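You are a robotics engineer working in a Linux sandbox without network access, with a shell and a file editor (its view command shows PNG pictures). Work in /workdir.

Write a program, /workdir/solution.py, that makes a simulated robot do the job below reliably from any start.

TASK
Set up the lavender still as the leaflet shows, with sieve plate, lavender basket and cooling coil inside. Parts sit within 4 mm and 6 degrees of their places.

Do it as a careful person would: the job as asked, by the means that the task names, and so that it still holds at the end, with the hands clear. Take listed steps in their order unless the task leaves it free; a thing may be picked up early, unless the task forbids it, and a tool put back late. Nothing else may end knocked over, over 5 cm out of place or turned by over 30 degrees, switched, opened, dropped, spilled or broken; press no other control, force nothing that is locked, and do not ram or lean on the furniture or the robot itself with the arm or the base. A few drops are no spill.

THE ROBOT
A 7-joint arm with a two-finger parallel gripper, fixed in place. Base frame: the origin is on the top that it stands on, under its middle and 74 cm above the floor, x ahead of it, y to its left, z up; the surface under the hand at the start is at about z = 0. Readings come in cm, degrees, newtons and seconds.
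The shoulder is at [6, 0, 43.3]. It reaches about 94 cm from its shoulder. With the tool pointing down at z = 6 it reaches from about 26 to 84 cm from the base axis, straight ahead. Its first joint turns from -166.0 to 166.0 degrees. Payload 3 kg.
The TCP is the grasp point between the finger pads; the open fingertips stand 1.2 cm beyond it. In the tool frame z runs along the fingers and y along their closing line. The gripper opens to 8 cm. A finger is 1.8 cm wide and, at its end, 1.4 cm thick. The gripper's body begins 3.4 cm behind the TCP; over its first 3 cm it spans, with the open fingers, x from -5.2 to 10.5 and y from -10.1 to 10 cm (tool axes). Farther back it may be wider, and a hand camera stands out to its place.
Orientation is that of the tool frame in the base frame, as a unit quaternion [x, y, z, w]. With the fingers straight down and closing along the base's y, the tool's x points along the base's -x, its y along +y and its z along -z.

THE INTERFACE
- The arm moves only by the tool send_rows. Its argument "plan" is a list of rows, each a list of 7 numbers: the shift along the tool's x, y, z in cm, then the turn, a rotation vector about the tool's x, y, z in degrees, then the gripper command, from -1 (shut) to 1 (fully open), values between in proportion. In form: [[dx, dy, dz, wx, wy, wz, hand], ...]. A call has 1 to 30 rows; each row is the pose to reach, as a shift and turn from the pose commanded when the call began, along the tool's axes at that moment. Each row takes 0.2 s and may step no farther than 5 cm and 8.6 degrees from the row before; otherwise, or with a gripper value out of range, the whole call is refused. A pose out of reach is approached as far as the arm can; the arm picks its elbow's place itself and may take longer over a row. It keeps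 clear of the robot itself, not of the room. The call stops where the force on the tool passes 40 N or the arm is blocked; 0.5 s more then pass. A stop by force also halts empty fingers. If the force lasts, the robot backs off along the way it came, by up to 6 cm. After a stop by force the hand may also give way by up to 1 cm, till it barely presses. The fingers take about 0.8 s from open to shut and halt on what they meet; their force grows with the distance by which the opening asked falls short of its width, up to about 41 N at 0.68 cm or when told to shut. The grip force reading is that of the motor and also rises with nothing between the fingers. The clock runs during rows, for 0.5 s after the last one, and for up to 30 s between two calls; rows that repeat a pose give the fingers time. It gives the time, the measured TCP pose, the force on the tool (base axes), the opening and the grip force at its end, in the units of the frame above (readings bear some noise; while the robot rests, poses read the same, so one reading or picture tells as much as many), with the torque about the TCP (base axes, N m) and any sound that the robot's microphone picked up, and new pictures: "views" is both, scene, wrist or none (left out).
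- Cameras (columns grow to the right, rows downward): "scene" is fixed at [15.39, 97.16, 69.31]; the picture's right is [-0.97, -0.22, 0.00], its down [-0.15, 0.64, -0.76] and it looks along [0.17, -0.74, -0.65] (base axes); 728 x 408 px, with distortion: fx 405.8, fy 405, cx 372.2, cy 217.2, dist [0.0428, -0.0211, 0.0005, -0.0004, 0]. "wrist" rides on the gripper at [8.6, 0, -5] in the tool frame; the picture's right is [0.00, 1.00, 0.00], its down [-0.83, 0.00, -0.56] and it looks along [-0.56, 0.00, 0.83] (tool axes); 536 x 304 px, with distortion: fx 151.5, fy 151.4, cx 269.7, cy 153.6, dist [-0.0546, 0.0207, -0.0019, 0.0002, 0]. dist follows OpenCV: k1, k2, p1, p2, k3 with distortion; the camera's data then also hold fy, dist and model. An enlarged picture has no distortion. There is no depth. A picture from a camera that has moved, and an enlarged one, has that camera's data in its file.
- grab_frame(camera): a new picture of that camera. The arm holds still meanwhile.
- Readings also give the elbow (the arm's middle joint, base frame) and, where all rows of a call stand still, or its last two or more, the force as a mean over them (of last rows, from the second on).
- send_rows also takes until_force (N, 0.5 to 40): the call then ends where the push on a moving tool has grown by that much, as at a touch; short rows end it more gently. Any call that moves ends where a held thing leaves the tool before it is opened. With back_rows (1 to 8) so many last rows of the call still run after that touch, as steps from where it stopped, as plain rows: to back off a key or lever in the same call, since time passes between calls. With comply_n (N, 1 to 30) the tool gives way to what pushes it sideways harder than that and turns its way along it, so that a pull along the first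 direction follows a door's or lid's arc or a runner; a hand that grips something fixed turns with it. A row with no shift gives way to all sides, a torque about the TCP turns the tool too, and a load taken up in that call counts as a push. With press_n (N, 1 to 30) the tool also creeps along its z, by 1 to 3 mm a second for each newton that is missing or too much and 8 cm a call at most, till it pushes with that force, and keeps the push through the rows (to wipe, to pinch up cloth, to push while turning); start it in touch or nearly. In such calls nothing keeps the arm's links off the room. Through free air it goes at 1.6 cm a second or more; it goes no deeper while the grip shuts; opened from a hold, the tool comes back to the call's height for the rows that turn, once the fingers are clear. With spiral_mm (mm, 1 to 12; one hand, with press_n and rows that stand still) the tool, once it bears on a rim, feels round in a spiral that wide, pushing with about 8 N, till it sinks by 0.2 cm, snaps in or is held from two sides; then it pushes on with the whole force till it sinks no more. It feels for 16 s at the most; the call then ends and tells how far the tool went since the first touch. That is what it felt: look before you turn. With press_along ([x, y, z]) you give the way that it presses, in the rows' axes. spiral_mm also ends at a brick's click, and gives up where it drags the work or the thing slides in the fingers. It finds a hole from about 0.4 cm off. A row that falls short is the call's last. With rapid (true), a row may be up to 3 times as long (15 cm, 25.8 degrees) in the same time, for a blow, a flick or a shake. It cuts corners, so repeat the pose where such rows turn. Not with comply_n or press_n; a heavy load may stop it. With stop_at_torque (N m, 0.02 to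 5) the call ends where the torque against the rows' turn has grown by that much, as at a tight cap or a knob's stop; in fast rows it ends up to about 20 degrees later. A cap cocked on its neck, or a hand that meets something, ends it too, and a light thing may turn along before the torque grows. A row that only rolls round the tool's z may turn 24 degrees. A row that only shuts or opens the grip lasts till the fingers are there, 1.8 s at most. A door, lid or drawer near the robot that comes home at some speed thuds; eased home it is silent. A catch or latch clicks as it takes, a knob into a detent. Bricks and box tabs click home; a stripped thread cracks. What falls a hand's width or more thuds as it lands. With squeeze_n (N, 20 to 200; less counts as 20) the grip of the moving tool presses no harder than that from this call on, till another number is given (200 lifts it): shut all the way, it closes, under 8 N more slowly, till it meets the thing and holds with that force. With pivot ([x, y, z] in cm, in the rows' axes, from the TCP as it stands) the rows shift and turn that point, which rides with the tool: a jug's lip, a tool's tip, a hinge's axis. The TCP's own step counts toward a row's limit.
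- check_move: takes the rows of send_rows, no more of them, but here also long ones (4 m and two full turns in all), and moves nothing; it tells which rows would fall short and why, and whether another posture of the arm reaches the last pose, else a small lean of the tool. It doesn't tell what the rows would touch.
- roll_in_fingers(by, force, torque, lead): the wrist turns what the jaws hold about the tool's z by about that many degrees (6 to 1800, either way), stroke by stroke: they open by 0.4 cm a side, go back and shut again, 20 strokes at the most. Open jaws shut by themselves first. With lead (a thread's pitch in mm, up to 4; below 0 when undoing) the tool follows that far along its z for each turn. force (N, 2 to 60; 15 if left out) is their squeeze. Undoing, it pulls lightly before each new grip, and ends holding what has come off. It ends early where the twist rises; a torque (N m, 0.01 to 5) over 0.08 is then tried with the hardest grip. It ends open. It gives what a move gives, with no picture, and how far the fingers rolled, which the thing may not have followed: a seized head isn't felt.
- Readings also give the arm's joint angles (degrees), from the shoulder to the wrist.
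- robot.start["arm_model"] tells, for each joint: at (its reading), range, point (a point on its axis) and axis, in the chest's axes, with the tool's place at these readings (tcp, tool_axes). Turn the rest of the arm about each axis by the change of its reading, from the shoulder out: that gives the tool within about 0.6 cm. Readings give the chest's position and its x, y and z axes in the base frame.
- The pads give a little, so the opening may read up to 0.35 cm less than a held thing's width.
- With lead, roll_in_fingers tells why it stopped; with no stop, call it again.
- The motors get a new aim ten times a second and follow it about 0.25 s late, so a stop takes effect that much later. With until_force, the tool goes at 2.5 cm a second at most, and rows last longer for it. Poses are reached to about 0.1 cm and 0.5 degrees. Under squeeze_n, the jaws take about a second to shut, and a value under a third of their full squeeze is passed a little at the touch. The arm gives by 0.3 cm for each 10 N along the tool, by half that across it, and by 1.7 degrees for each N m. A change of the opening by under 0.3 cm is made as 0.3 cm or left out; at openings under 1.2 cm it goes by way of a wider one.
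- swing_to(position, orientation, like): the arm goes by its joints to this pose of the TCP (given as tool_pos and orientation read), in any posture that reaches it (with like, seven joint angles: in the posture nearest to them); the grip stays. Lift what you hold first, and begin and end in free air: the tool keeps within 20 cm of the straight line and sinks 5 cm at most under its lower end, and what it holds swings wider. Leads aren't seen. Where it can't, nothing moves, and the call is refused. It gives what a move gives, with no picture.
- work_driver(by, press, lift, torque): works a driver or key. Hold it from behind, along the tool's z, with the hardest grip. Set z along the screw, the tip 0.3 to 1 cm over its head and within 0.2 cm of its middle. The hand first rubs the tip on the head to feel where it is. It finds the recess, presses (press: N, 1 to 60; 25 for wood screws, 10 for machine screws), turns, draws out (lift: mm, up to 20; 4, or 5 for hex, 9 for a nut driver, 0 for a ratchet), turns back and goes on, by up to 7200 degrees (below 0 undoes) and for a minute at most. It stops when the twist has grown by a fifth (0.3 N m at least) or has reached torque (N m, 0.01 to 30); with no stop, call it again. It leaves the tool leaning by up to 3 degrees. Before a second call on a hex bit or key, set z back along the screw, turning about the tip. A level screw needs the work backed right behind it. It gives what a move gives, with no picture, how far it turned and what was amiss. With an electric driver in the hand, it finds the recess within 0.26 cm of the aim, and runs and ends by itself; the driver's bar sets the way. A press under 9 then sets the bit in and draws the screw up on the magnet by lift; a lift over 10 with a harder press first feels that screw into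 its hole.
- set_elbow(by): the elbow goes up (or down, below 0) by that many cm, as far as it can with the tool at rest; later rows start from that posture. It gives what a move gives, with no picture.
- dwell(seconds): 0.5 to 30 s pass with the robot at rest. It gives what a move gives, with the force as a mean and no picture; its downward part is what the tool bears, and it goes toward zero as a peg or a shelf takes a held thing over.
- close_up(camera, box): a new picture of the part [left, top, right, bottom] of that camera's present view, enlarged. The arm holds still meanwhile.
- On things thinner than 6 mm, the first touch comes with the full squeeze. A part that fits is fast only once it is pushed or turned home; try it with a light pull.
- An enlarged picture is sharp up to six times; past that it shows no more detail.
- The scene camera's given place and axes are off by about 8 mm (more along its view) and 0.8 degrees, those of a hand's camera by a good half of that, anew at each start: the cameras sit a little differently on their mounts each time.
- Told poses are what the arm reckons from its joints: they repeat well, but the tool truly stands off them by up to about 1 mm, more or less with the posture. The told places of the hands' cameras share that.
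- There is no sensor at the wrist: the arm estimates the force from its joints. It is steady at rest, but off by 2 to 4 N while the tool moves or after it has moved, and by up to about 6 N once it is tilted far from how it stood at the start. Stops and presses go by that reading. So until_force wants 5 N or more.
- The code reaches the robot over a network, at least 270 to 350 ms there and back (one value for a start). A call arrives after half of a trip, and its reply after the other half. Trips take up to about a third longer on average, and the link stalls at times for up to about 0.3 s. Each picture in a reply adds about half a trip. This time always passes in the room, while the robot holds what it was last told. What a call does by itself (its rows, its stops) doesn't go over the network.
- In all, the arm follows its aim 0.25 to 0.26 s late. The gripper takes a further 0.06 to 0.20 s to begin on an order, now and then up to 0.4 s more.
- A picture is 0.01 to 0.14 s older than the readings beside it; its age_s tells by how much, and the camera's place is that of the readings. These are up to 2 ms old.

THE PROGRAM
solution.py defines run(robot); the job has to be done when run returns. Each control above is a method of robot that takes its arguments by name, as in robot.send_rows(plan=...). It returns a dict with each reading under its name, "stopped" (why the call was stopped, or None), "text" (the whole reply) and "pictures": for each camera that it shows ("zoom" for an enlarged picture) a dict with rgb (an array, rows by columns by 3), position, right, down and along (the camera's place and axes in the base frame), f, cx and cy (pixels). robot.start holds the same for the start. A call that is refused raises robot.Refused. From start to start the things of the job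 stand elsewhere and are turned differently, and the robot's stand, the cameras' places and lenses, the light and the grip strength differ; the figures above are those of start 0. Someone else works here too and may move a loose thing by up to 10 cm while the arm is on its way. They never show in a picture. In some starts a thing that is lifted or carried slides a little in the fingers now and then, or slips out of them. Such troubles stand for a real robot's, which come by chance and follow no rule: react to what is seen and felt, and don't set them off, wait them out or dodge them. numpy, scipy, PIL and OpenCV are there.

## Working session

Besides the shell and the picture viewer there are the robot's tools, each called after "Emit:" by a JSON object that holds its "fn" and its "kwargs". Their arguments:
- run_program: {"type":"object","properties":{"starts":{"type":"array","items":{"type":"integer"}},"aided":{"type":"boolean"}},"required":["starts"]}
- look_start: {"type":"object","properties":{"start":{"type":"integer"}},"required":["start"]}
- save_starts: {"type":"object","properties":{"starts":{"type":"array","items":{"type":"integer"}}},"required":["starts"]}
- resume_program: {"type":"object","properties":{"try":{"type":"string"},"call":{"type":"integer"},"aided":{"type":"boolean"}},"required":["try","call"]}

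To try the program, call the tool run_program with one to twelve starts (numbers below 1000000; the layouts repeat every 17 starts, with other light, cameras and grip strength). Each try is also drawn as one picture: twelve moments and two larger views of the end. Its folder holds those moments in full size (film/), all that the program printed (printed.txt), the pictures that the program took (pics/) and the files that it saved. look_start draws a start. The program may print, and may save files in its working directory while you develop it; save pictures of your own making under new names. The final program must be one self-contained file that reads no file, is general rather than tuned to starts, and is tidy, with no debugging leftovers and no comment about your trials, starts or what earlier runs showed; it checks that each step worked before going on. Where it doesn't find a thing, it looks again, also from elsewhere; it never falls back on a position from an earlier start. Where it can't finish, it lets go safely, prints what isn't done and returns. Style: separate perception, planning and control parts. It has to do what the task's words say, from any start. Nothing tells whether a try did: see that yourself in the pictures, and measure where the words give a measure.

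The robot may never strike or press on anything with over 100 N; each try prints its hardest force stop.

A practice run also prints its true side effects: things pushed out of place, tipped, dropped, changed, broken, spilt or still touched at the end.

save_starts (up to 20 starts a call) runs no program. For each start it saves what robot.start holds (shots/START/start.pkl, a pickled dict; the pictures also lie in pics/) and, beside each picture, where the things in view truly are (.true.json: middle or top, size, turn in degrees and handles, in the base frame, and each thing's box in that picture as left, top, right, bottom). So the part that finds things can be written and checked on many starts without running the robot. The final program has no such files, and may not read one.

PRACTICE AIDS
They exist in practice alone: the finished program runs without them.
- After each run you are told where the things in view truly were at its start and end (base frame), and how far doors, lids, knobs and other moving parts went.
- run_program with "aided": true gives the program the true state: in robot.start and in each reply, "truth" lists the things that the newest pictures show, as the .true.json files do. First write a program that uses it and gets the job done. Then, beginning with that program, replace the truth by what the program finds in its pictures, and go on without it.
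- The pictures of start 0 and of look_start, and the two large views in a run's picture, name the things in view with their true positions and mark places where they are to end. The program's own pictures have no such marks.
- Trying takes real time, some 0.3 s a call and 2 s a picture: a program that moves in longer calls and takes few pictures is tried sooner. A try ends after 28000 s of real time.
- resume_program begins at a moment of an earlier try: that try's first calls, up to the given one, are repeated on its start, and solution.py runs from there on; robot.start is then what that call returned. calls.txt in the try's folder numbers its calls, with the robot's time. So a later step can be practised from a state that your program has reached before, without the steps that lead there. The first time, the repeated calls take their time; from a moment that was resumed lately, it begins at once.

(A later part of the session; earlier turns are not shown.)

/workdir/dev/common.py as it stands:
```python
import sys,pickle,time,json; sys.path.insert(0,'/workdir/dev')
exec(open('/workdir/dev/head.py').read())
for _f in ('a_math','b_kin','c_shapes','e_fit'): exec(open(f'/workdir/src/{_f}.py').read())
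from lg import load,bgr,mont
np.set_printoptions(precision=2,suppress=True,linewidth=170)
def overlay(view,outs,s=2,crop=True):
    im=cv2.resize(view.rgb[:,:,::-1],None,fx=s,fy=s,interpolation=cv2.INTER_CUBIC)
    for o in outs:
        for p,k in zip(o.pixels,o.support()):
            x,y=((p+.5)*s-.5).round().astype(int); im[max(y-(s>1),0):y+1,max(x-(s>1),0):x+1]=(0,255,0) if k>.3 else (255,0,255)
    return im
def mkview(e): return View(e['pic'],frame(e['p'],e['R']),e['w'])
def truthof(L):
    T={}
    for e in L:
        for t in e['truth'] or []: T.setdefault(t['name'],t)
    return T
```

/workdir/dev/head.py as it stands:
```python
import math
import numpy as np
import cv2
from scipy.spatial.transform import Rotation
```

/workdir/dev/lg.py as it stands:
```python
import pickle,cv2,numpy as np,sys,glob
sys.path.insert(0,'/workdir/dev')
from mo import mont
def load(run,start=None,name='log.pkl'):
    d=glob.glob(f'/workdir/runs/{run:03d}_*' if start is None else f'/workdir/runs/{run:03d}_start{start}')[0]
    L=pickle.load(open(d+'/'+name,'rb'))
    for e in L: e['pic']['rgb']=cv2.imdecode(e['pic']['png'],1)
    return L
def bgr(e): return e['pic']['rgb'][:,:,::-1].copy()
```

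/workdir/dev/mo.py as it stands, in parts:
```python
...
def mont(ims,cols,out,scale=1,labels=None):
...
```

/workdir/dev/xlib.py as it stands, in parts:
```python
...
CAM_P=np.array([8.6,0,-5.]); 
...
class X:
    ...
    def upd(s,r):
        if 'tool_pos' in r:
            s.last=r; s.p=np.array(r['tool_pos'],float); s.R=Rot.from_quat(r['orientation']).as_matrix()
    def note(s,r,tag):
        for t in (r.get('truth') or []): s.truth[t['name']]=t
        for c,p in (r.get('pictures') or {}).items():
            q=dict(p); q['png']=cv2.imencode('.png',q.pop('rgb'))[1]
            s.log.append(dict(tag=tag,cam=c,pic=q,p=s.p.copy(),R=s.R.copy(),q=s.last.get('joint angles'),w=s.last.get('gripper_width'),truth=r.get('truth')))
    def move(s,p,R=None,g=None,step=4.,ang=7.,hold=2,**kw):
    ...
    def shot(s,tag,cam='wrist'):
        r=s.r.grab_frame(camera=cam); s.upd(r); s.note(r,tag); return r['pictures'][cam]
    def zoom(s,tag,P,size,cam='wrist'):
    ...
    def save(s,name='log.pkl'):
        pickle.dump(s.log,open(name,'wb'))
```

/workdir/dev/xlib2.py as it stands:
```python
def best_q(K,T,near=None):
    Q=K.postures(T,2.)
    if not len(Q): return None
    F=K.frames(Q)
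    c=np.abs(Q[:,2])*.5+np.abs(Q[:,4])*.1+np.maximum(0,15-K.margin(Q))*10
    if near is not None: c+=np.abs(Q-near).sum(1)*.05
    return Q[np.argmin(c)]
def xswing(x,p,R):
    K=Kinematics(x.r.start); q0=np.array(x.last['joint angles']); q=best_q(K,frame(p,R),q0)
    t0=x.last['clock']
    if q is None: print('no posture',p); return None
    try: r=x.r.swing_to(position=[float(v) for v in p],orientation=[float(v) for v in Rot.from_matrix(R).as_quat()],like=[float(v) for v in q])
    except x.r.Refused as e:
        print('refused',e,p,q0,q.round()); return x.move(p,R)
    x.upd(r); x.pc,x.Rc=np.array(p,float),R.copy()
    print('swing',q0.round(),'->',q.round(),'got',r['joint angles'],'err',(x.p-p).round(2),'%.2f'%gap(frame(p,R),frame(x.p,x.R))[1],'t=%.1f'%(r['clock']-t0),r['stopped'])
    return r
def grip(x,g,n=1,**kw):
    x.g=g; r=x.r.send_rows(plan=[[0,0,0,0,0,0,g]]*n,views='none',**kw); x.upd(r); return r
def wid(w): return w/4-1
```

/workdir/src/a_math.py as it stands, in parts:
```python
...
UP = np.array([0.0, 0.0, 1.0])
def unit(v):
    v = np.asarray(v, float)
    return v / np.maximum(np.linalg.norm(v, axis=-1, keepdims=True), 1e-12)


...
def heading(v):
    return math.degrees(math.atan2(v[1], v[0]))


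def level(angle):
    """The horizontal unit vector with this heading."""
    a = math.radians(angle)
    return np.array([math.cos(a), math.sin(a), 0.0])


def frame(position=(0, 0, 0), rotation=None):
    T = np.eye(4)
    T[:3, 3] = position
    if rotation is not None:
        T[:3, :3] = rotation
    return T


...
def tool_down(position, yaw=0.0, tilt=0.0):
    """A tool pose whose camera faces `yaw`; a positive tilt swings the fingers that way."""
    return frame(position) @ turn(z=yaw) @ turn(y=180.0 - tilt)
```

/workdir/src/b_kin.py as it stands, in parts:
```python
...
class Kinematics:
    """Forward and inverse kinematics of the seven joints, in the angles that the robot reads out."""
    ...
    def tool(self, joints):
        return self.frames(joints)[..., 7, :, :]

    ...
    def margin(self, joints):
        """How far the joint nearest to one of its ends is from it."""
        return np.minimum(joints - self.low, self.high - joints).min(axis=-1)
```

View /workdir/v/a.png

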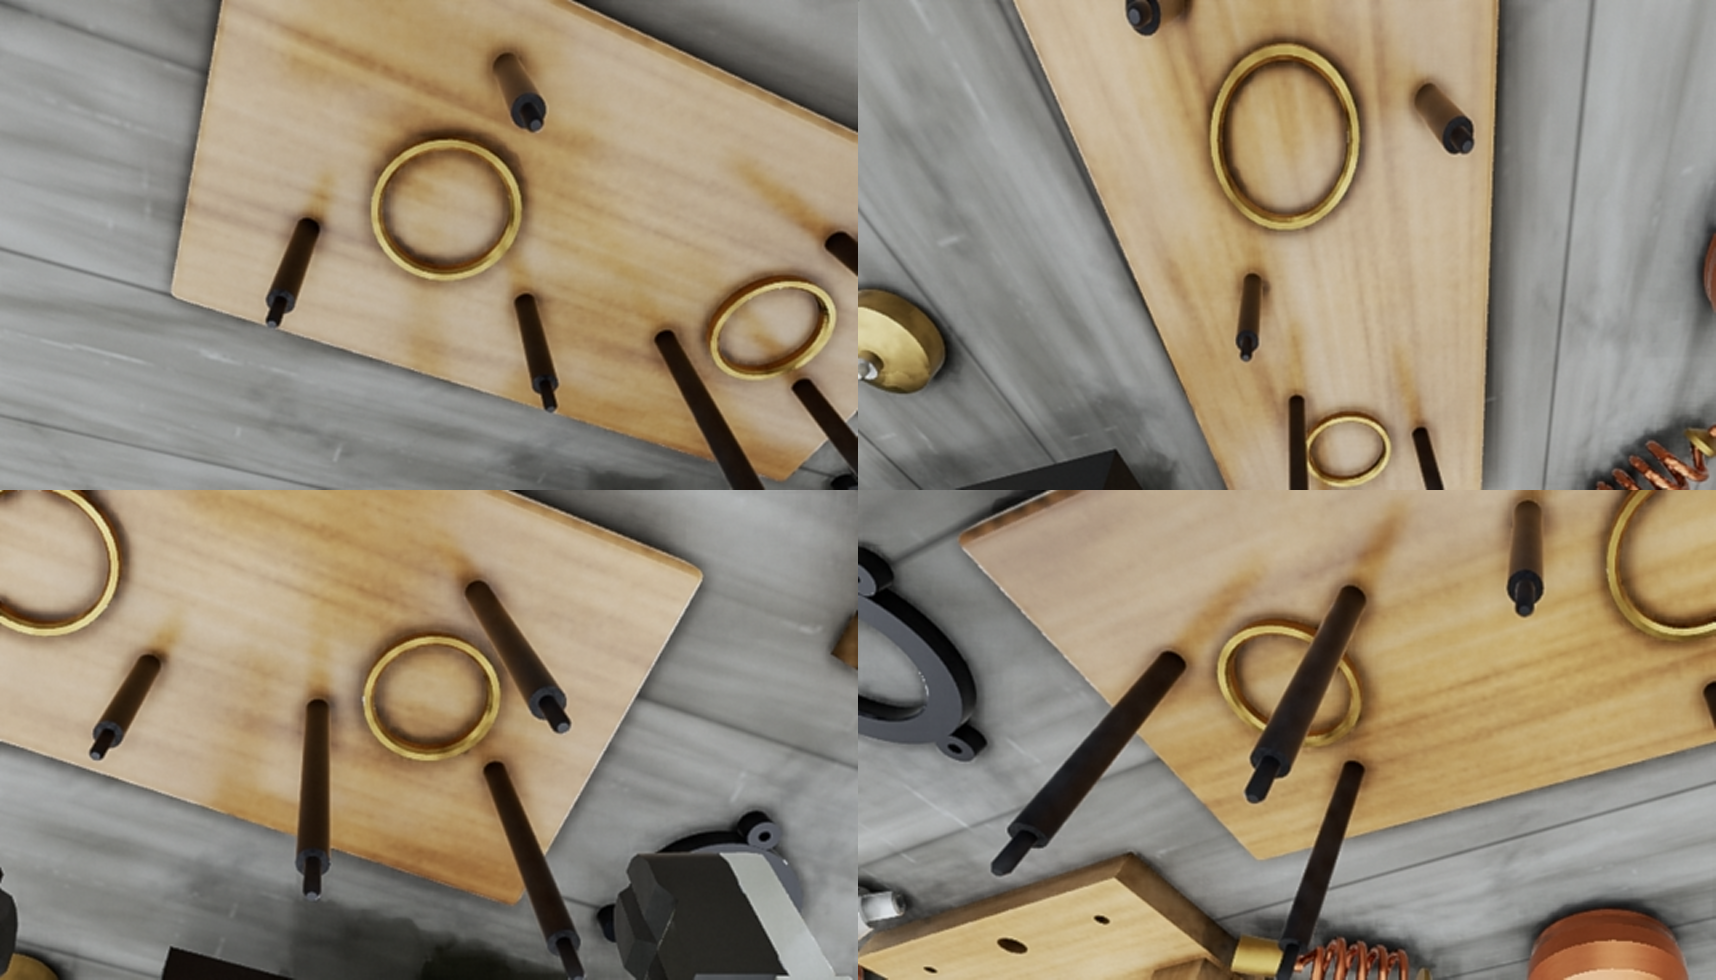

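View /workdir/v/b.png

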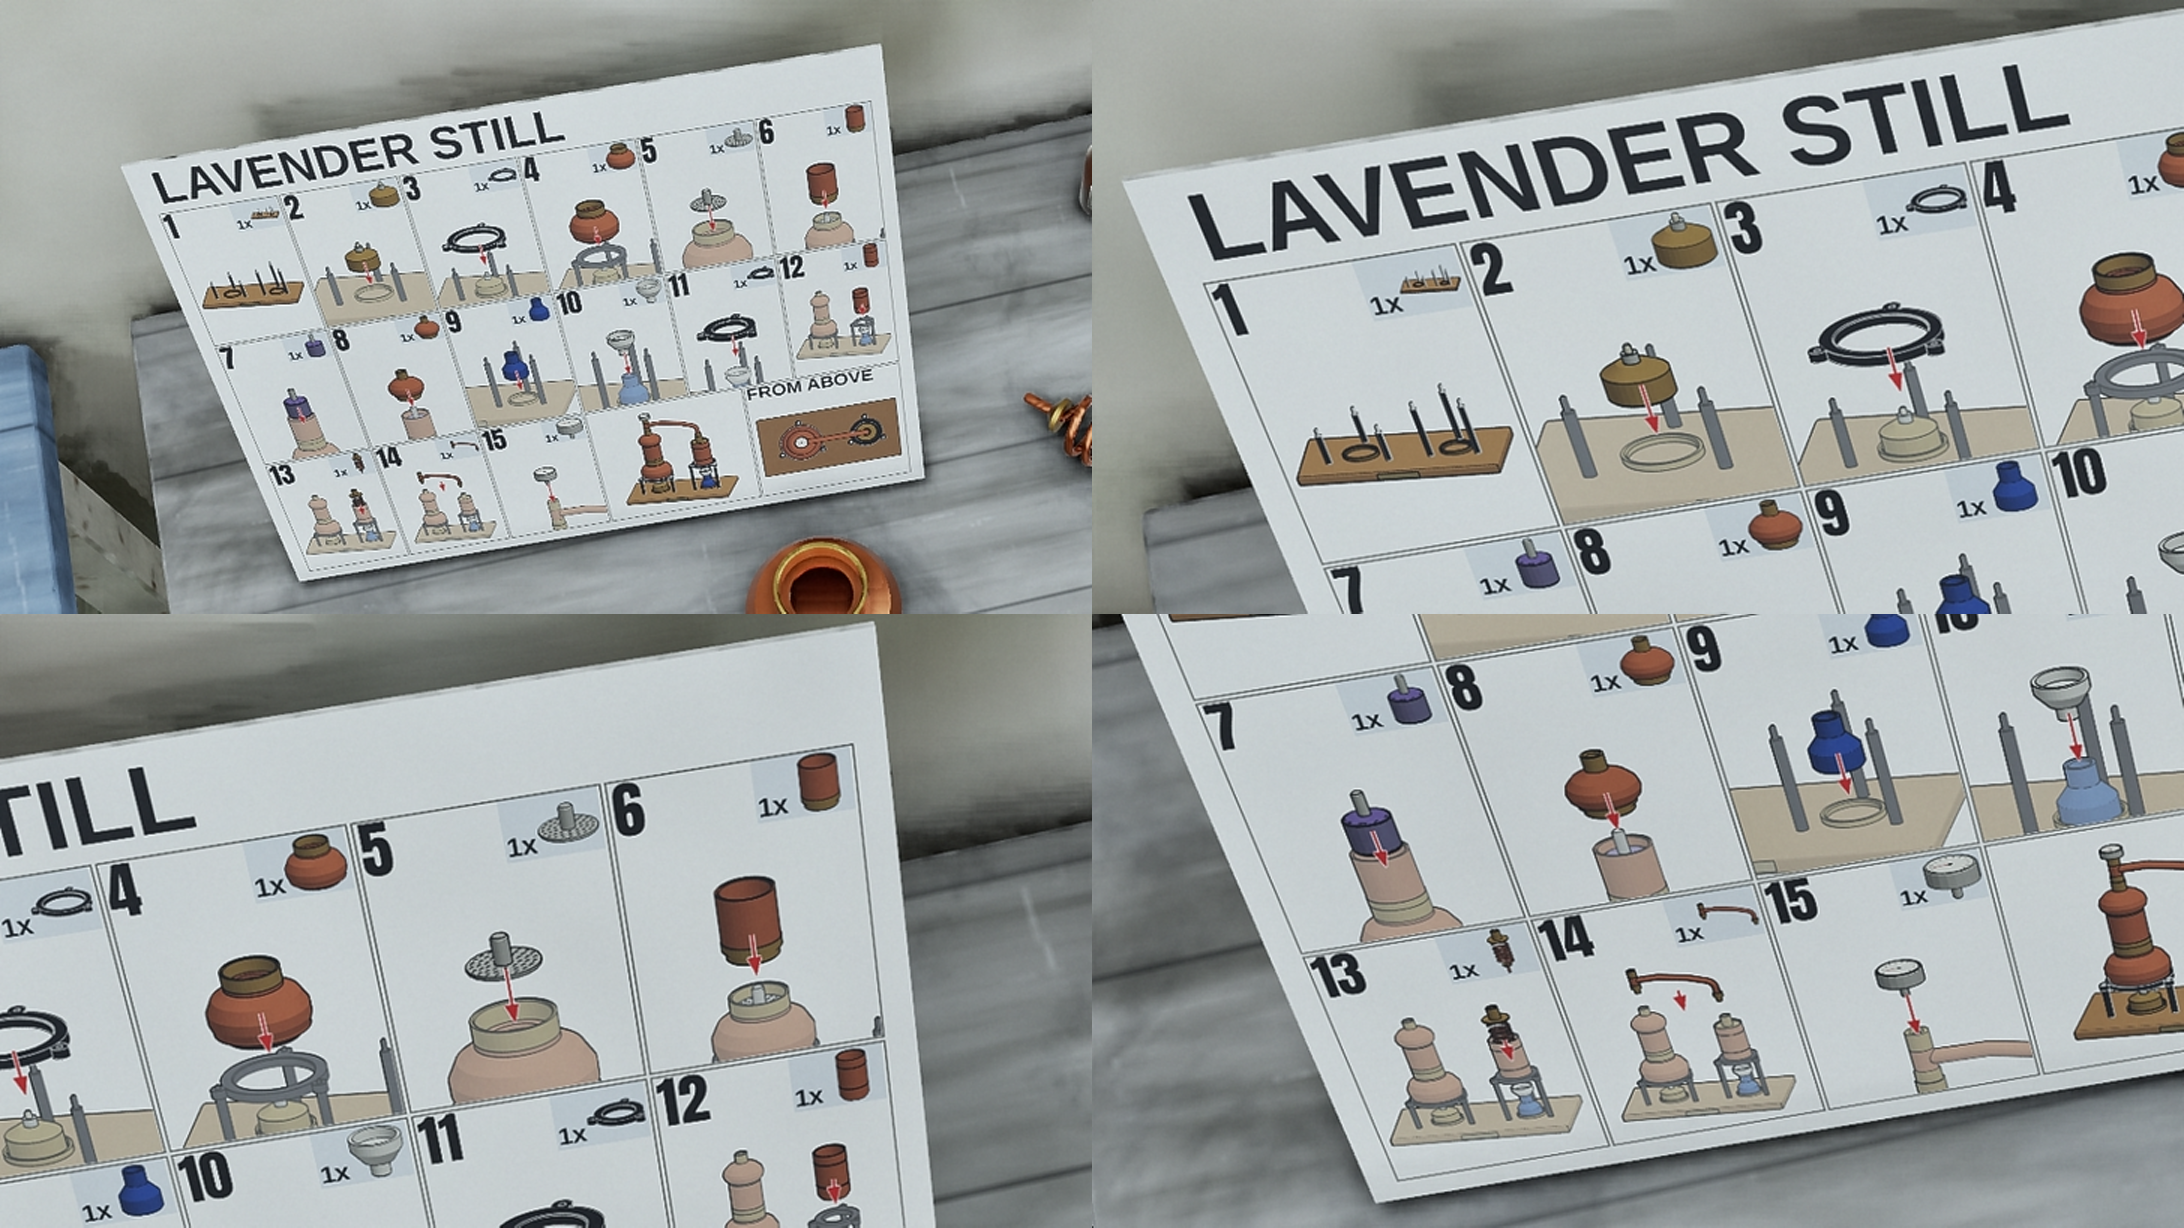

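```bash
cd /workdir
cat > dev/t.py <<'E'
exec(open('/workdir/dev/common.py').read())
L=load(5); V=[e for e in L if e['cam']=='zoom']
print([e['tag'] for e in V])
sel=[e for e in V if e['tag'] in ('swan neck','cooling coil','blue flask','tall cooler','large ring','small ring')]
mont([bgr(e) for e in sel],4,'v/a.png',1,[e['tag'] for e in sel])
L=load(6); V=[e for e in L if e['cam']=='zoom']
print([(e['tag'],e['pic']['rgb'].shape[0]) for e in V])
sel=[e for e in V if e['tag'] in ('swan neck','cooling coil','tall cooler','large ring','small ring','funnel')]
mont([bgr(e) for e in sel],3,'v/b.png',.9,[e['tag'] for e in sel])
E
python3 dev/t.py
```

```text
['sieve plate', 'sieve plate', 'lavender basket', 'lavender basket', 'spirit burner', 'spirit burner', 'large ring', 'large ring', 'short column', 'short column', 'boiler', 'boiler', 'onion dome', 'onion dome', 'still stand', 'still stand', 'cooling coil', 'cooling coil', 'swan neck', 'swan neck', 'small ring', 'small ring', 'blue flask', 'blue flask', 'thermometer', 'thermometer', 'funnel', 'funnel', 'tall cooler', 'tall cooler']
[('spirit burner', 306), ('spirit burner', 409), ('spirit burner', 409), ('boiler', 306), ('boiler', 409), ('boiler', 409), ('sieve plate', 306), ('sieve plate', 409), ('sieve plate', 409), ('short column', 306), ('short column', 409), ('short column', 409), ('lavender basket', 306), ('lavender basket', 409), ('lavender basket', 409), ('onion dome', 306), ('onion dome', 409), ('onion dome', 409), ('large ring', 306), ('large ring', 409), ('large ring', 409), ('small ring', 306), ('small ring', 409), ('small ring', 409), ('funnel', 306), ('funnel', 409), ('funnel', 409), ('tall cooler', 306), ('tall cooler', 409), ('tall cooler', 409), ('cooling coil', 306), ('cooling coil', 409), ('cooling coil', 409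), ('thermometer', 306), ('thermometer', 409), ('thermometer', 409), ('swan neck', 306), ('swan neck', 409), ('swan neck', 409)]
```

View /workdir/v/a.png

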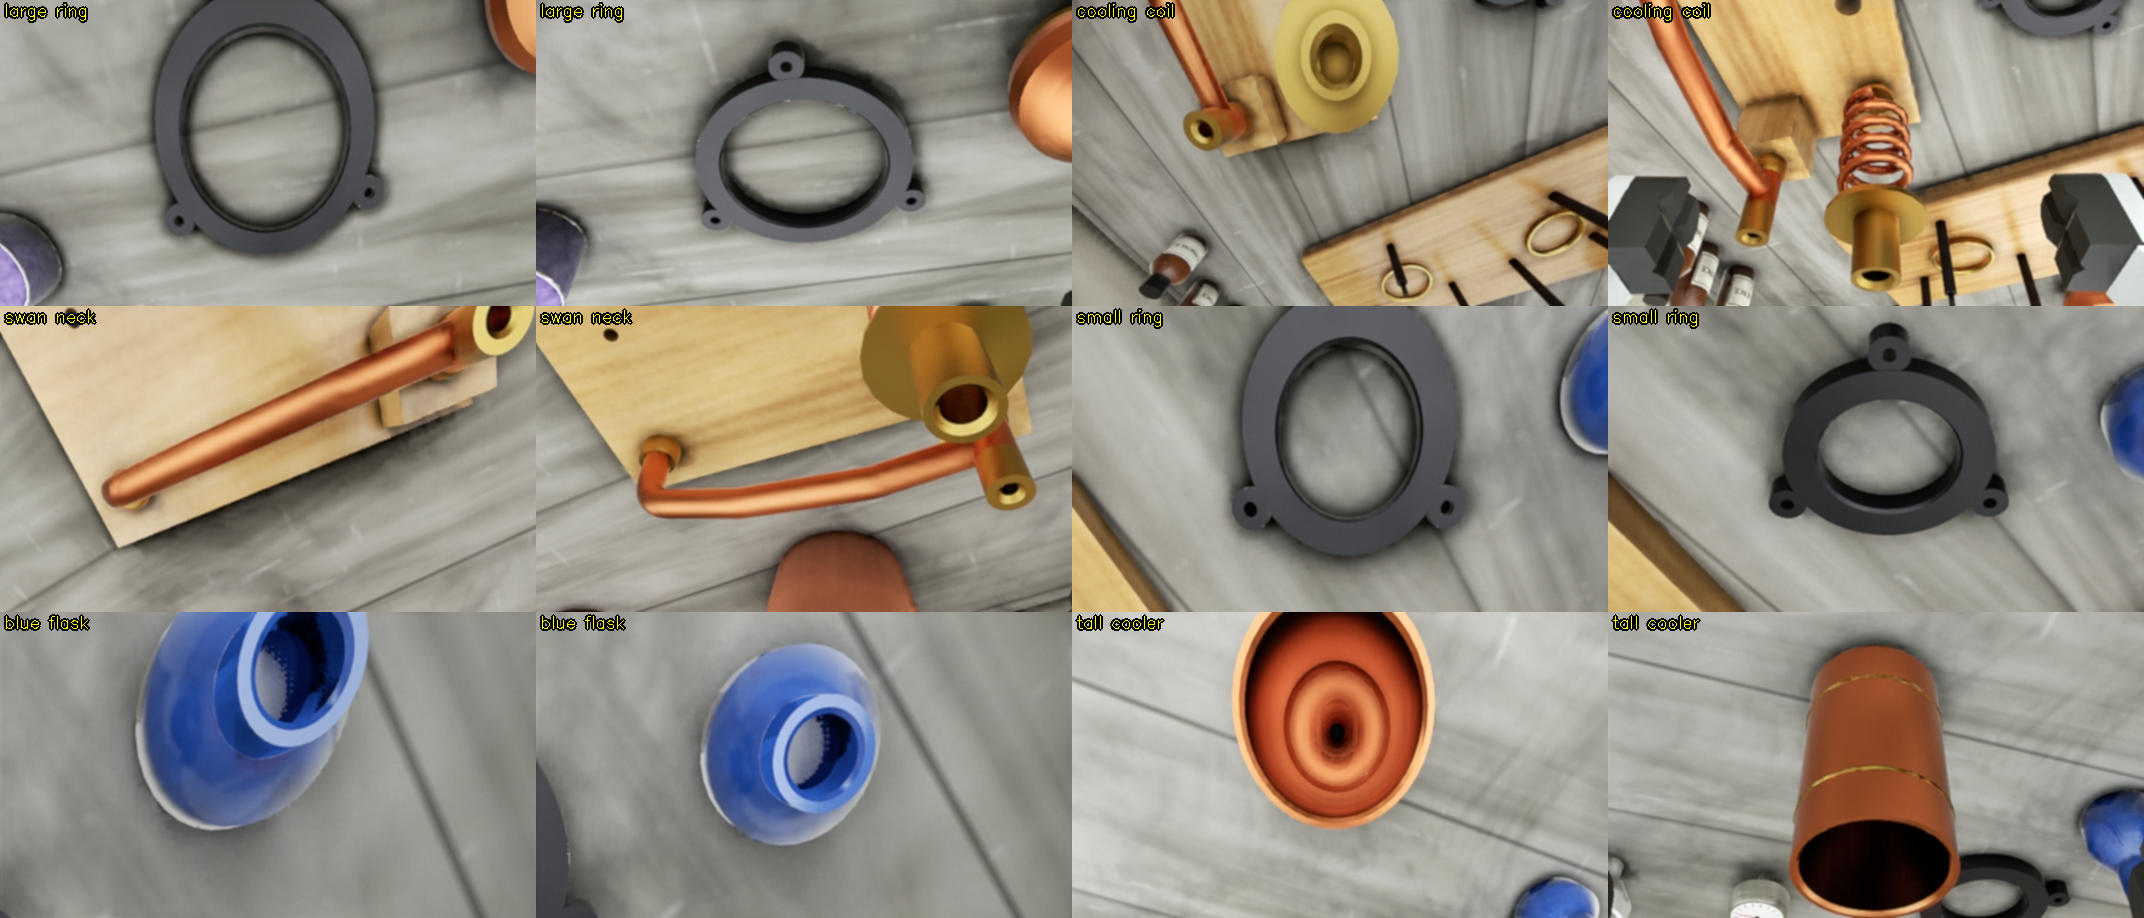

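View /workdir/v/b.png

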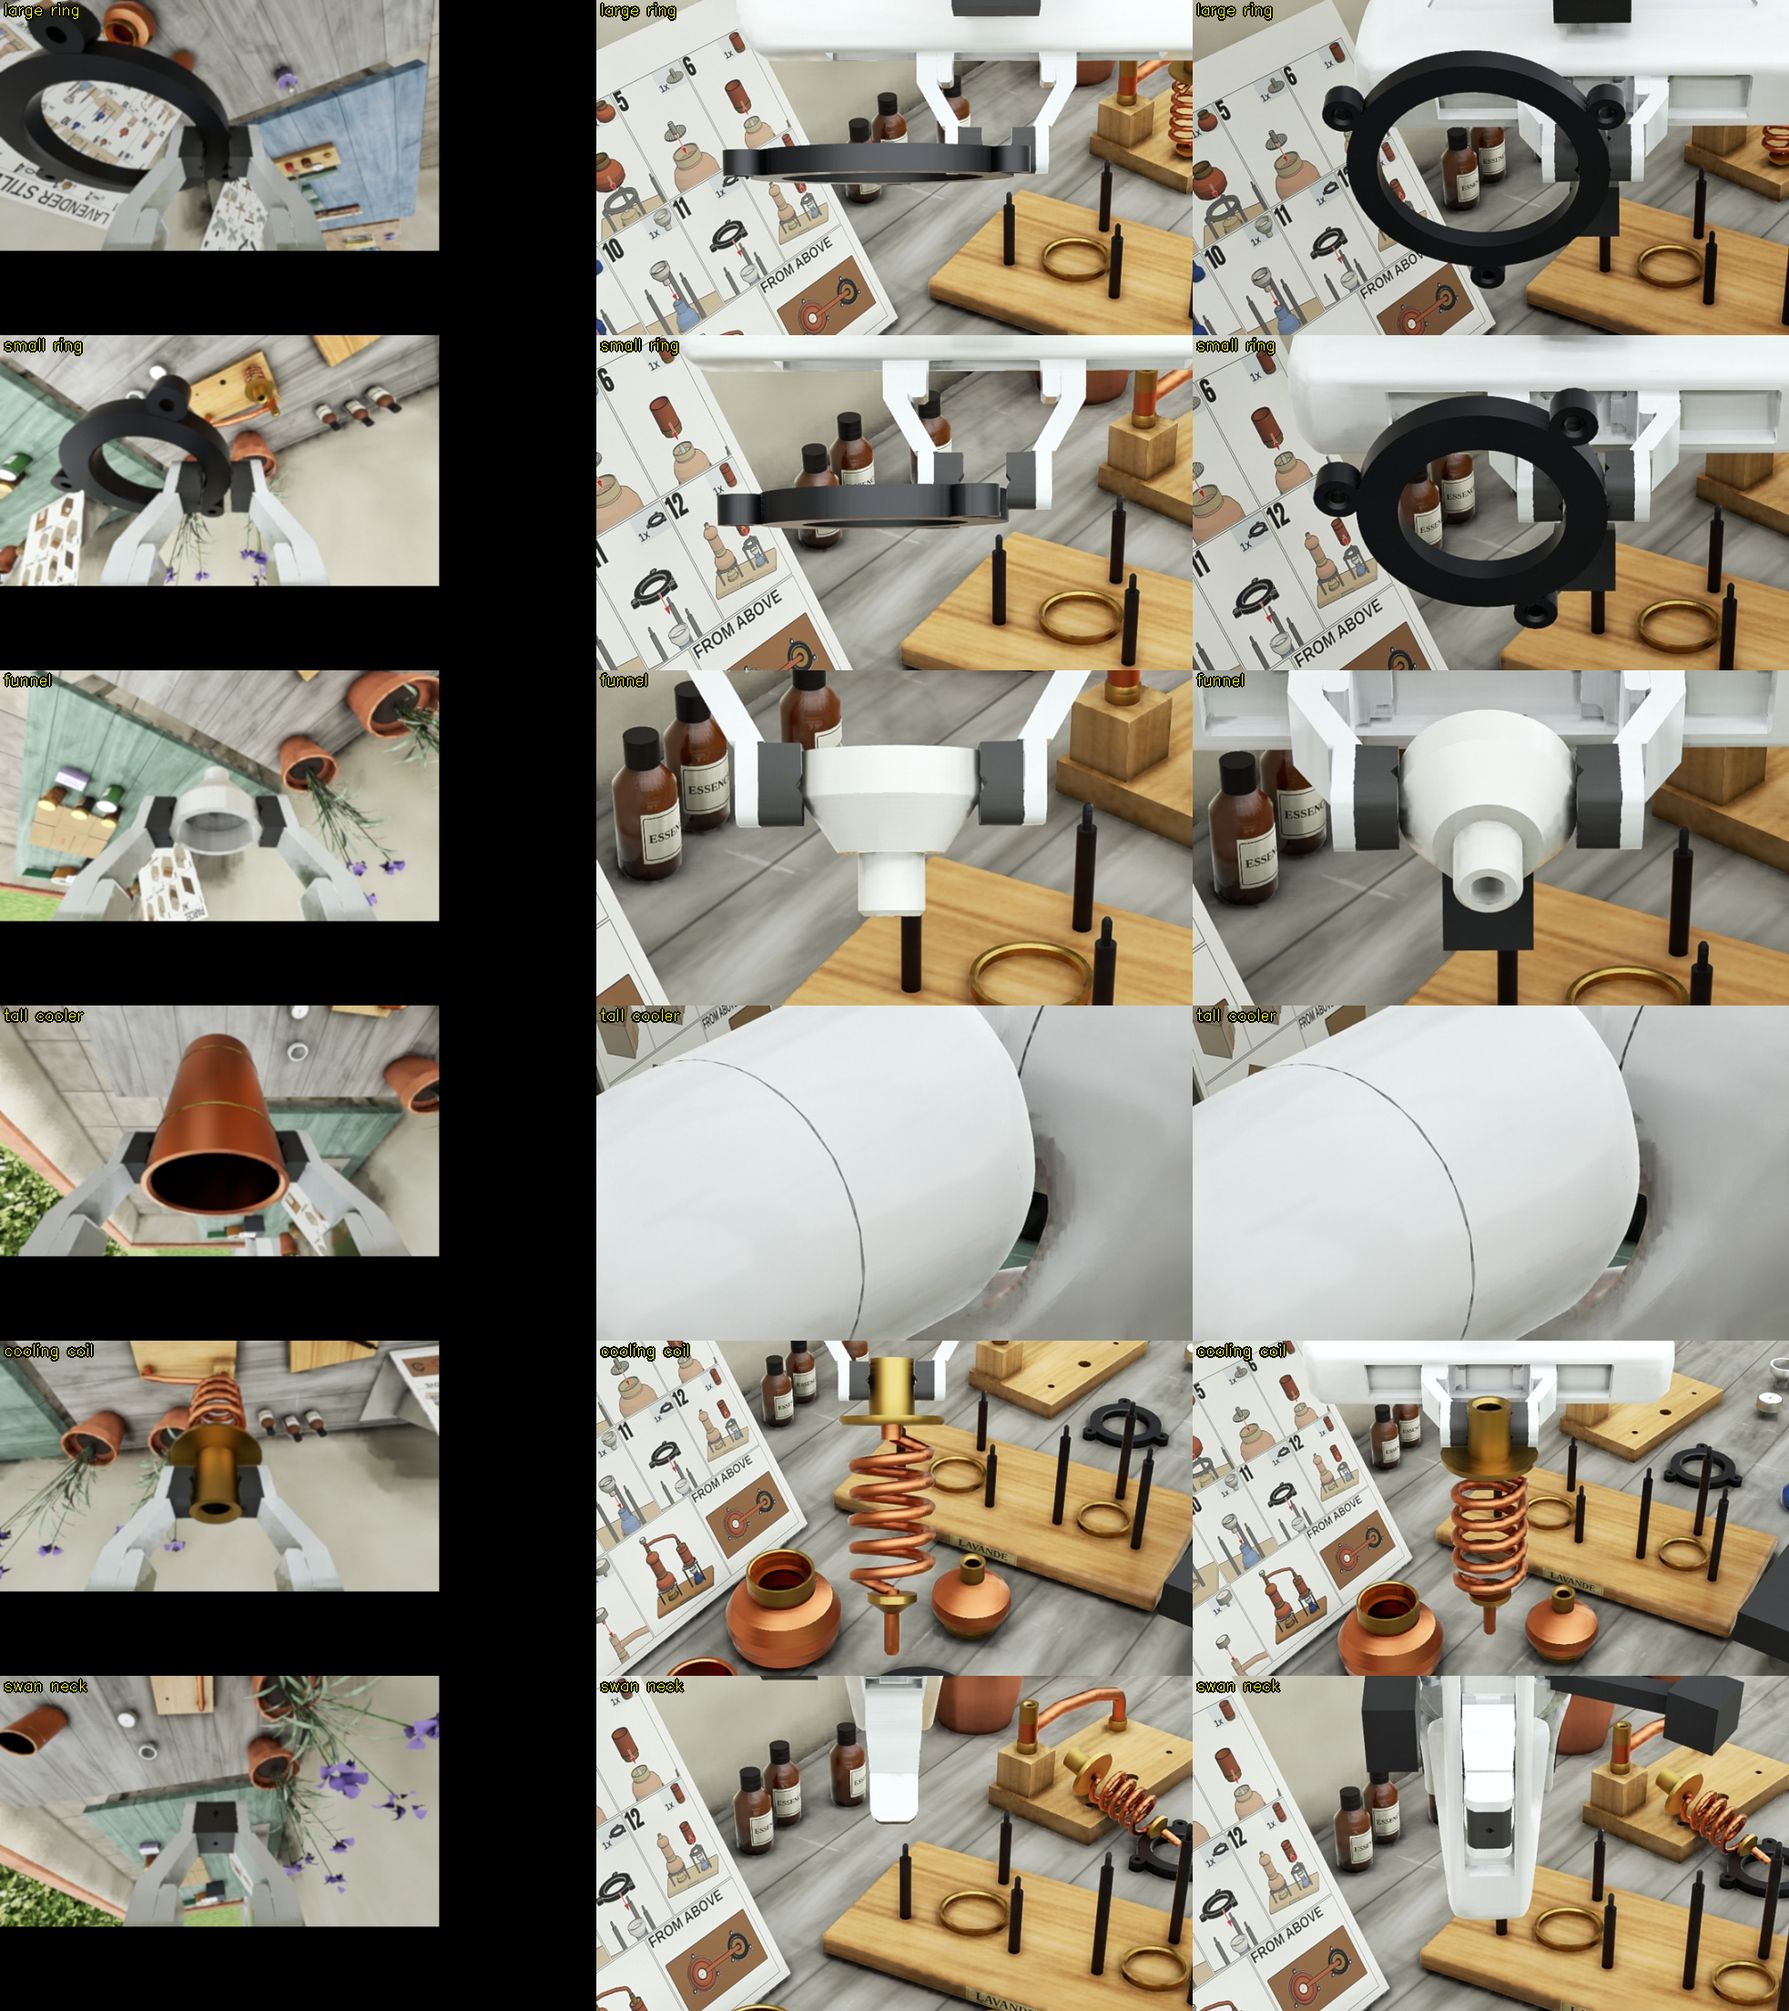

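```bash
cd /workdir && cat > dev/t.py <<'E'
import json,numpy as np
for s in range(17):
    d={}
    for c in ['scene','wrist']:
        for t in json.load(open(f'shots/{s}/pics/000_{c}.true.json'))['things']:
            d[(t['name'],tuple(t['centre']))]=t
    o=[]
    for (n,c),t in d.items():
        if n in('leaflet','lavender plant','oil phial','parts board','swan neck','still stand'): o.append('%s(%.0f,%.0f,%.0f°)'%(n.split()[-1][:5],c[0],c[1],t['yaw']))
    print(s,' '.join(sorted(o)))
for (n,c),t in d.items(): print(n,t['size'],t['foot_top_z'])
E
python3 dev/t.py; grep -E "^[a-z]|held" runs/006_start10/printed.txt | grep -v swing | cut -c1-150 | head -30
```

```text
0 neck(42,-22,-90°) phial(64,-4,-70°) stand(28,8,-90°)
1 neck(46,-64,-76°) phial(64,-44,-70°) phial(66,-32,-84°) phial(68,-38,-104°) stand(25,-31,-94°)
2 board(38,-12,-90°) neck(42,-12,-90°) phial(64,6,-70°) plant(64,-16,-90°) stand(26,24,-92°)
3 neck(46,-16,-77°) phial(64,1,-70°) phial(68,8,-104°) stand(28,16,-74°)
4 leafl(61,32,-90°) neck(42,-32,-90°) phial(66,-2,-84°) stand(41,-6,169°)
5 leafl(80,-5,-134°) neck(21,-38,-135°) phial(57,-39,-149°) phial(60,-34,-129°) stand(34,-9,-131°)
6 neck(42,-27,-89°) phial(64,-4,-70°) stand(26,8,-88°)
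7 leafl(72,-14,-133°) neck(17,-50,-121°) phial(53,-41,-129°) stand(29,-15,-134°)
8 neck(17,-46,-123°) phial(53,-41,-129°) stand(27,-11,-137°)
9 neck(14,-45,-135°) phial(50,-46,-149°) phial(53,-41,-129°) stand(27,-12,-137°)
10 leafl(61,43,-90°) neck(49,-21,-97°) stand(35,8,-174°)
11 leafl(61,43,-88°) neck(46,-27,-108°) phial(66,8,-84°) stand(28,8,-92°)
12 leafl(61,52,-93°) neck(42,-7,-90°) phial(66,23,-84°) stand(28,25,-91°)
13 neck(14,-45,-135°) phial(43,-48,-115°) phial(50,-46,-149°) phial(53,-41,-129°) plant(27,-63,-135°) stand(27,-13,-136°)
14 neck(42,-12,-90°) phial(64,6,-70°) stand(27,19,-93°)
15 board(38,-22,-90°) neck(42,-22,-90°) stand(28,11,-90°)
16 board(13,-42,-135°) neck(15,-45,-135°) phial(43,-48,-115°) plant(27,-63,-135°) stand(29,-15,52°)
still stand [34.0, 17.0, 13.4] [0.0, 13.4]
spirit burner [5.0, 5.0, 4.5] [0.0, 4.5]
large ring [11.5, 11.8, 1.0] [0.0, 1.0]
boiler [9.8, 10.0, 7.8] [0.0, 7.8]
sieve plate [5.0, 5.0, 2.4] [0.0, 2.4]
short column [5.8, 5.8, 7.5] [0.0, 7.5]
lavender basket [4.7, 4.7, 7.1] [0.0, 7.1]
onion dome [7.0, 7.2, 7.0] [0.0, 7.0]
small ring [9.5, 9.4, 1.0] [0.0, 1.0]
tall cooler [5.7, 5.8, 10.0] [0.0, 10.0]
cooling coil [5.1, 5.1, 14.0] [0.0, 14.0]
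swan neck [18.0, 2.0, 10.1] [0.6, 10.7]
thermometer [3.4, 3.4, 2.8] [0.0, 2.8]
parts board [21.0, 12.0, 5.8] [0.0, 5.8]
oil phial [3.4, 3.4, 8.0] [0.0, 8.0]
lavender plant [17.5, 18.3, 31.8] [0.0, 31.8]
tool_pos: [42.22, 58.6, 4.02]
orientation: [0.0, 1.0, -0.004, 0.001]
force: [-0.6, -0.7, 0.0]
wrist_torque: [0.1, 0.04, -0.1]
gripper_width: 7.51
grip_force: 0.1
joint angles: [57.0, 60.6, 1.5, 84.7, -2.8, 35.1, 60.0]
elbow: [22.99, 26.61, 51.61]
joints allow a turn about the tool's z of: [80.0, -300.0]
chest position: [0.0, -0.01, 43.3]
chest axes: [[1.0, 0.0, 0.0], [0.0, 1.0, 0.0], [0.0, 0.0, 1.0]]
stopped in row 2: the force on the tool changed by as much as was asked; the commanded pose now lies on the row's line, as far along as the tool got
spirit burner 1.15 25.5 [0.4, -0.9, 4.7] chest axes: [[1.0, 0.0, 0.0001], [0.0, 1.0, 0.0001], [-0.0001, -0.0001, 1.0]]
  held 1.11 [0.16, -0.73, 0.03] [-0.02, 0.21, -0.09]
refused it found no way there; nothing moved [np.float64(42.2), np.float64(58.5), 34] [ 104.4   -3.6  -45.5  140.8  100.3   64.7 -138.9] [56. 29.  2. 
tool_pos: [42.38, 58.87, 4.23]
orientation: [0.001, 1.0, 0.001, 0.001]
force: [-0.4, -1.0, 3.1]
wrist_torque: [-0.11, 0.08, 0.01]
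gripper_width: 1.15
grip_force: 25.1
joint angles: [88.8, 70.9, -38.2, 81.1, 53.2, 46.9, 32.1]
elbow: [11.81, 31.9, 47.51]
joints allow a turn about the tool's z of: [90.0, -290.0]
chest position: [0.0, -0.01, 43.3]
chest axes: [[1.0, 0.0, 0.0], [0.0, 1.0, 0.0001], [0.0, -0.0001, 1.0]]
stops so far: 1, the hardest at 48 N
stopped in row 4: the force on the tool passed its limit at 48 N (the readings are from after the stop); the commanded pose is now the measured one
boiler 5.81 24.2 [2.7, -0.8, -0.3] stops so far: 1, the hardest at 48 N
  held 5.81 [2.17, -0.04, -3.65] [0.17, 0.25, -0.08]
```

```bash
cd /workdir && python3 - <<'E'
import pickle,json
st=pickle.load(open('shots/2/start.pkl','rb')); p=st['pictures']['scene']; print(p['position'],p['along'],st['tool_pos'])
exec(open('dev/common.py').read())
for n,t in truthof(load(7,2)).items(): print(n,t['centre'],t['yaw'],t['tilt'])
E
cat > dev/e5.py <<'E'
def hop(x,T,maxd=45):
    K=Kinematics(x.r.start); q0=np.array(x.last['joint angles']); q=best_q(K,T,q0)
    if q is None or K.margin(q)<4 or abs(q[2])>60: print('skip',T[:3,3],q); return None
    n=int(np.ceil(np.abs((q-q0)*[1,1,1,1,1,1,.5]).max()/maxd))
    path=K.tool(q0+(q-q0)*np.linspace(0,1,30)[:,None])
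    if path[:,2,3].min()<19 or np.any((path[:,0,3]>43)&(path[:,2,3]<44)&(path[:,0,3]>x.p[0]+.5)): print('unsafe',T[:3,3]); return None
    for k in range(1,n+1):
        qq=q0+(q-q0)*k/n; F=K.tool(qq)
        r=x.r.swing_to(position=F[:3,3].tolist(),orientation=Rot.from_matrix(F[:3,:3]).as_quat().tolist(),like=qq.tolist()); x.upd(r)
        if r['stopped']: print(r['text']); x.save(); raise SystemExit
    x.pc,x.Rc=T[:3,3].copy(),T[:3,:3].copy(); return r
def run(robot):
    x=X(robot); np.set_printoptions(precision=2,suppress=True,linewidth=150)
    x.move([40,x.p[1],42]); T=x.truth; K=Kinematics(robot.start)
    def view(n,P,yaw,off,h,size,tilt=0):
        R=tool_down([0,0,0],yaw,tilt)[:3,:3]
        p=np.array([P[0],P[1],h])-level(yaw)*off-R@CAM_P
        r=np.hypot(p[0]-6,p[1]); p[:2]=[6,0]+unit(p[:2]-[6,0])*np.clip(r,31,60); p[0]=min(p[0],42)
        if hop(x,frame(p,R)) is None: return
        x.zoom(n,P,size)
    c=np.array([*T['still stand']['centre'][:2],5.])
    for yaw,off in((90,14),(170,8),(-90,14)): view('stand',c,yaw,off,30,24)
    for P,L in (([42,-12,5],((180,8,28),(180,-2,30),(90,16,27),(-90,16,27),(130,14,26),(-130,14,26),(0,8,26))),):
        for yaw,off,h in L: view('swan',np.array(P,float),yaw,off,h,17)
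    for n in ('blue flask','funnel','cooling coil','tall cooler','thermometer'):
        if n not in T: continue
        t=T[n]; P=np.array(t['centre']); az=heading(P-[6,0,0])
        for yaw,off in((az+90,24),(az-90,12)): view(n,P,yaw,off,26,max(t['size'])*1.2)
    hop(x,tool_down([38,-10,40],0,10))
    x.zoom('plant',np.array([64,-16,14]),45); x.zoom('phial',np.array([66,12,4]),18)
    hop(x,tool_down([30,-30,40],10,10)); x.zoom('plant',np.array([64,-22,14]),45)
    hop(x,tool_down([36,20,40],20,10)); x.zoom('leaflet',np.array([61,52,12]),45); x.zoom('phial',np.array([66,12,4]),18)
    for az in(-70,0,70):
        hop(x,tool_down(np.array([6,0,34])+level(az)*38,az+(170 if az<=0 else 150)-(340 if 0 else 0),0)) or hop(x,tool_down(np.array([6,0,34])+level(az)*38,az+120,0))
        r=robot.close_up(camera='wrist',box=[0,0,536,304]); x.note(r,'base')
    S=robot.start['pictures']['scene']; P=np.array(S['position'])+np.array(S['along'])*58; P[2]=max(P[2],36); P[0]=min(P[0],38); d=unit(P-S['position']); print(P)
    z=unit(-UP+d*d[2]); s=np.cross(d,z)
    hop(x,tool_down([30,35,45],50,0))
    for k,(ax,ay) in enumerate(((s,d),(-s,-d),(d,-s),(-d,s))):
        R=np.array([ax,ay,z]).T
        if np.linalg.det(R)<0: R[:,1]*=-1
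        if hop(x,frame(P,R)) is None: continue
        x.zoom('hand',x.p-z*4,14,'scene'); x.zoom('hand',x.p-z*12,34,'scene')
    x.save()
E
cat dev/head.py src/a_math.py src/b_kin.py dev/xlib.py dev/xlib2.py dev/e5.py > solution.py
```

```text
[ -0.59  34.91 115.87] [ 0.2267 -0.003  -0.974 ] [45.04, -10.72, 31.2]
still stand [26.4, 23.7, 6.7] -92.0 0
spirit burner [2.9, 28.0, 2.3] 158.0 0
large ring [30.8, 52.9, 0.5] 106.0 0
boiler [50.2, 20.5, 3.9] -116.0 0
sieve plate [17.7, 63.4, 1.2] -79.0 0
short column [35.5, 65.7, 3.8] -37.0 0
lavender basket [43.2, 40.6, 3.6] 58.0 0
onion dome [6.1, 63.5, 3.5] -104.0 0
funnel [29.8, -18.2, 1.4] 114.0 62
small ring [19.9, -2.7, 0.5] -90.0 0
tall cooler [33.0, -28.8, 5.0] 170.0 0
cooling coil [44.7, 5.8, 2.3] -47.0 86
swan neck [42.0, -12.0, 5.7] -90.0 0
parts board [38.5, -12.0, 2.9] -90.0 0
lavender plant [63.7, -15.5, 15.9] -90.0 0
oil phial [64.5, 6.0, 4.0] -70.0 0
blue flask [14.3, -14.6, 2.6] -143.0 0
thermometer [15.2, -22.1, 1.4] -63.0 0
leaflet [61.1, 56.0, 13.3] -93.0 0
```

```bash
cd /workdir && python3 - <<'E'
s=open('dev/e5.py').read()
a=s.index("    c=np.array([*T['still"); b=s.index("    S=robot.start")
body=s[a:b]
s=s[:a]+"    if robot.start['pictures']['scene']['position'][2]>100:\n"+''.join('    '+l+'\n' for l in body.splitlines())+"        return x.save()\n"+s[b:]
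s=s.replace("    hop(x,tool_down([30,35,45],50,0))","    P=np.array([20,52,42.]); d=unit(P-S['position']); z=unit(-UP+d*d[2]); s=np.cross(d,z)\n    hop(x,tool_down([30,35,45],50,0))")
s=s.replace("    x.move([40,x.p[1],42]); T=x.truth","    x.move([*x.p[:2],42]); x.move([40,x.p[1],42]); T=x.truth")
s=s.replace("def view(n,P","""if robot.start['pictures']['scene']['position'][2]>100:
        for a in(-40,10,60): hop(x,tool_down(np.array([6,0,42])+level(a)*35,a,0)); x.shot('wide')
    def view(n,P""")
open('dev/e5.py','w').write(s)
E
cat dev/head.py src/a_math.py src/b_kin.py dev/xlib.py dev/xlib2.py dev/e5.py > solution.py; python3 -c "import ast;ast.parse(open('/workdir/solution.py').read())"
```

```text
(no output)
```

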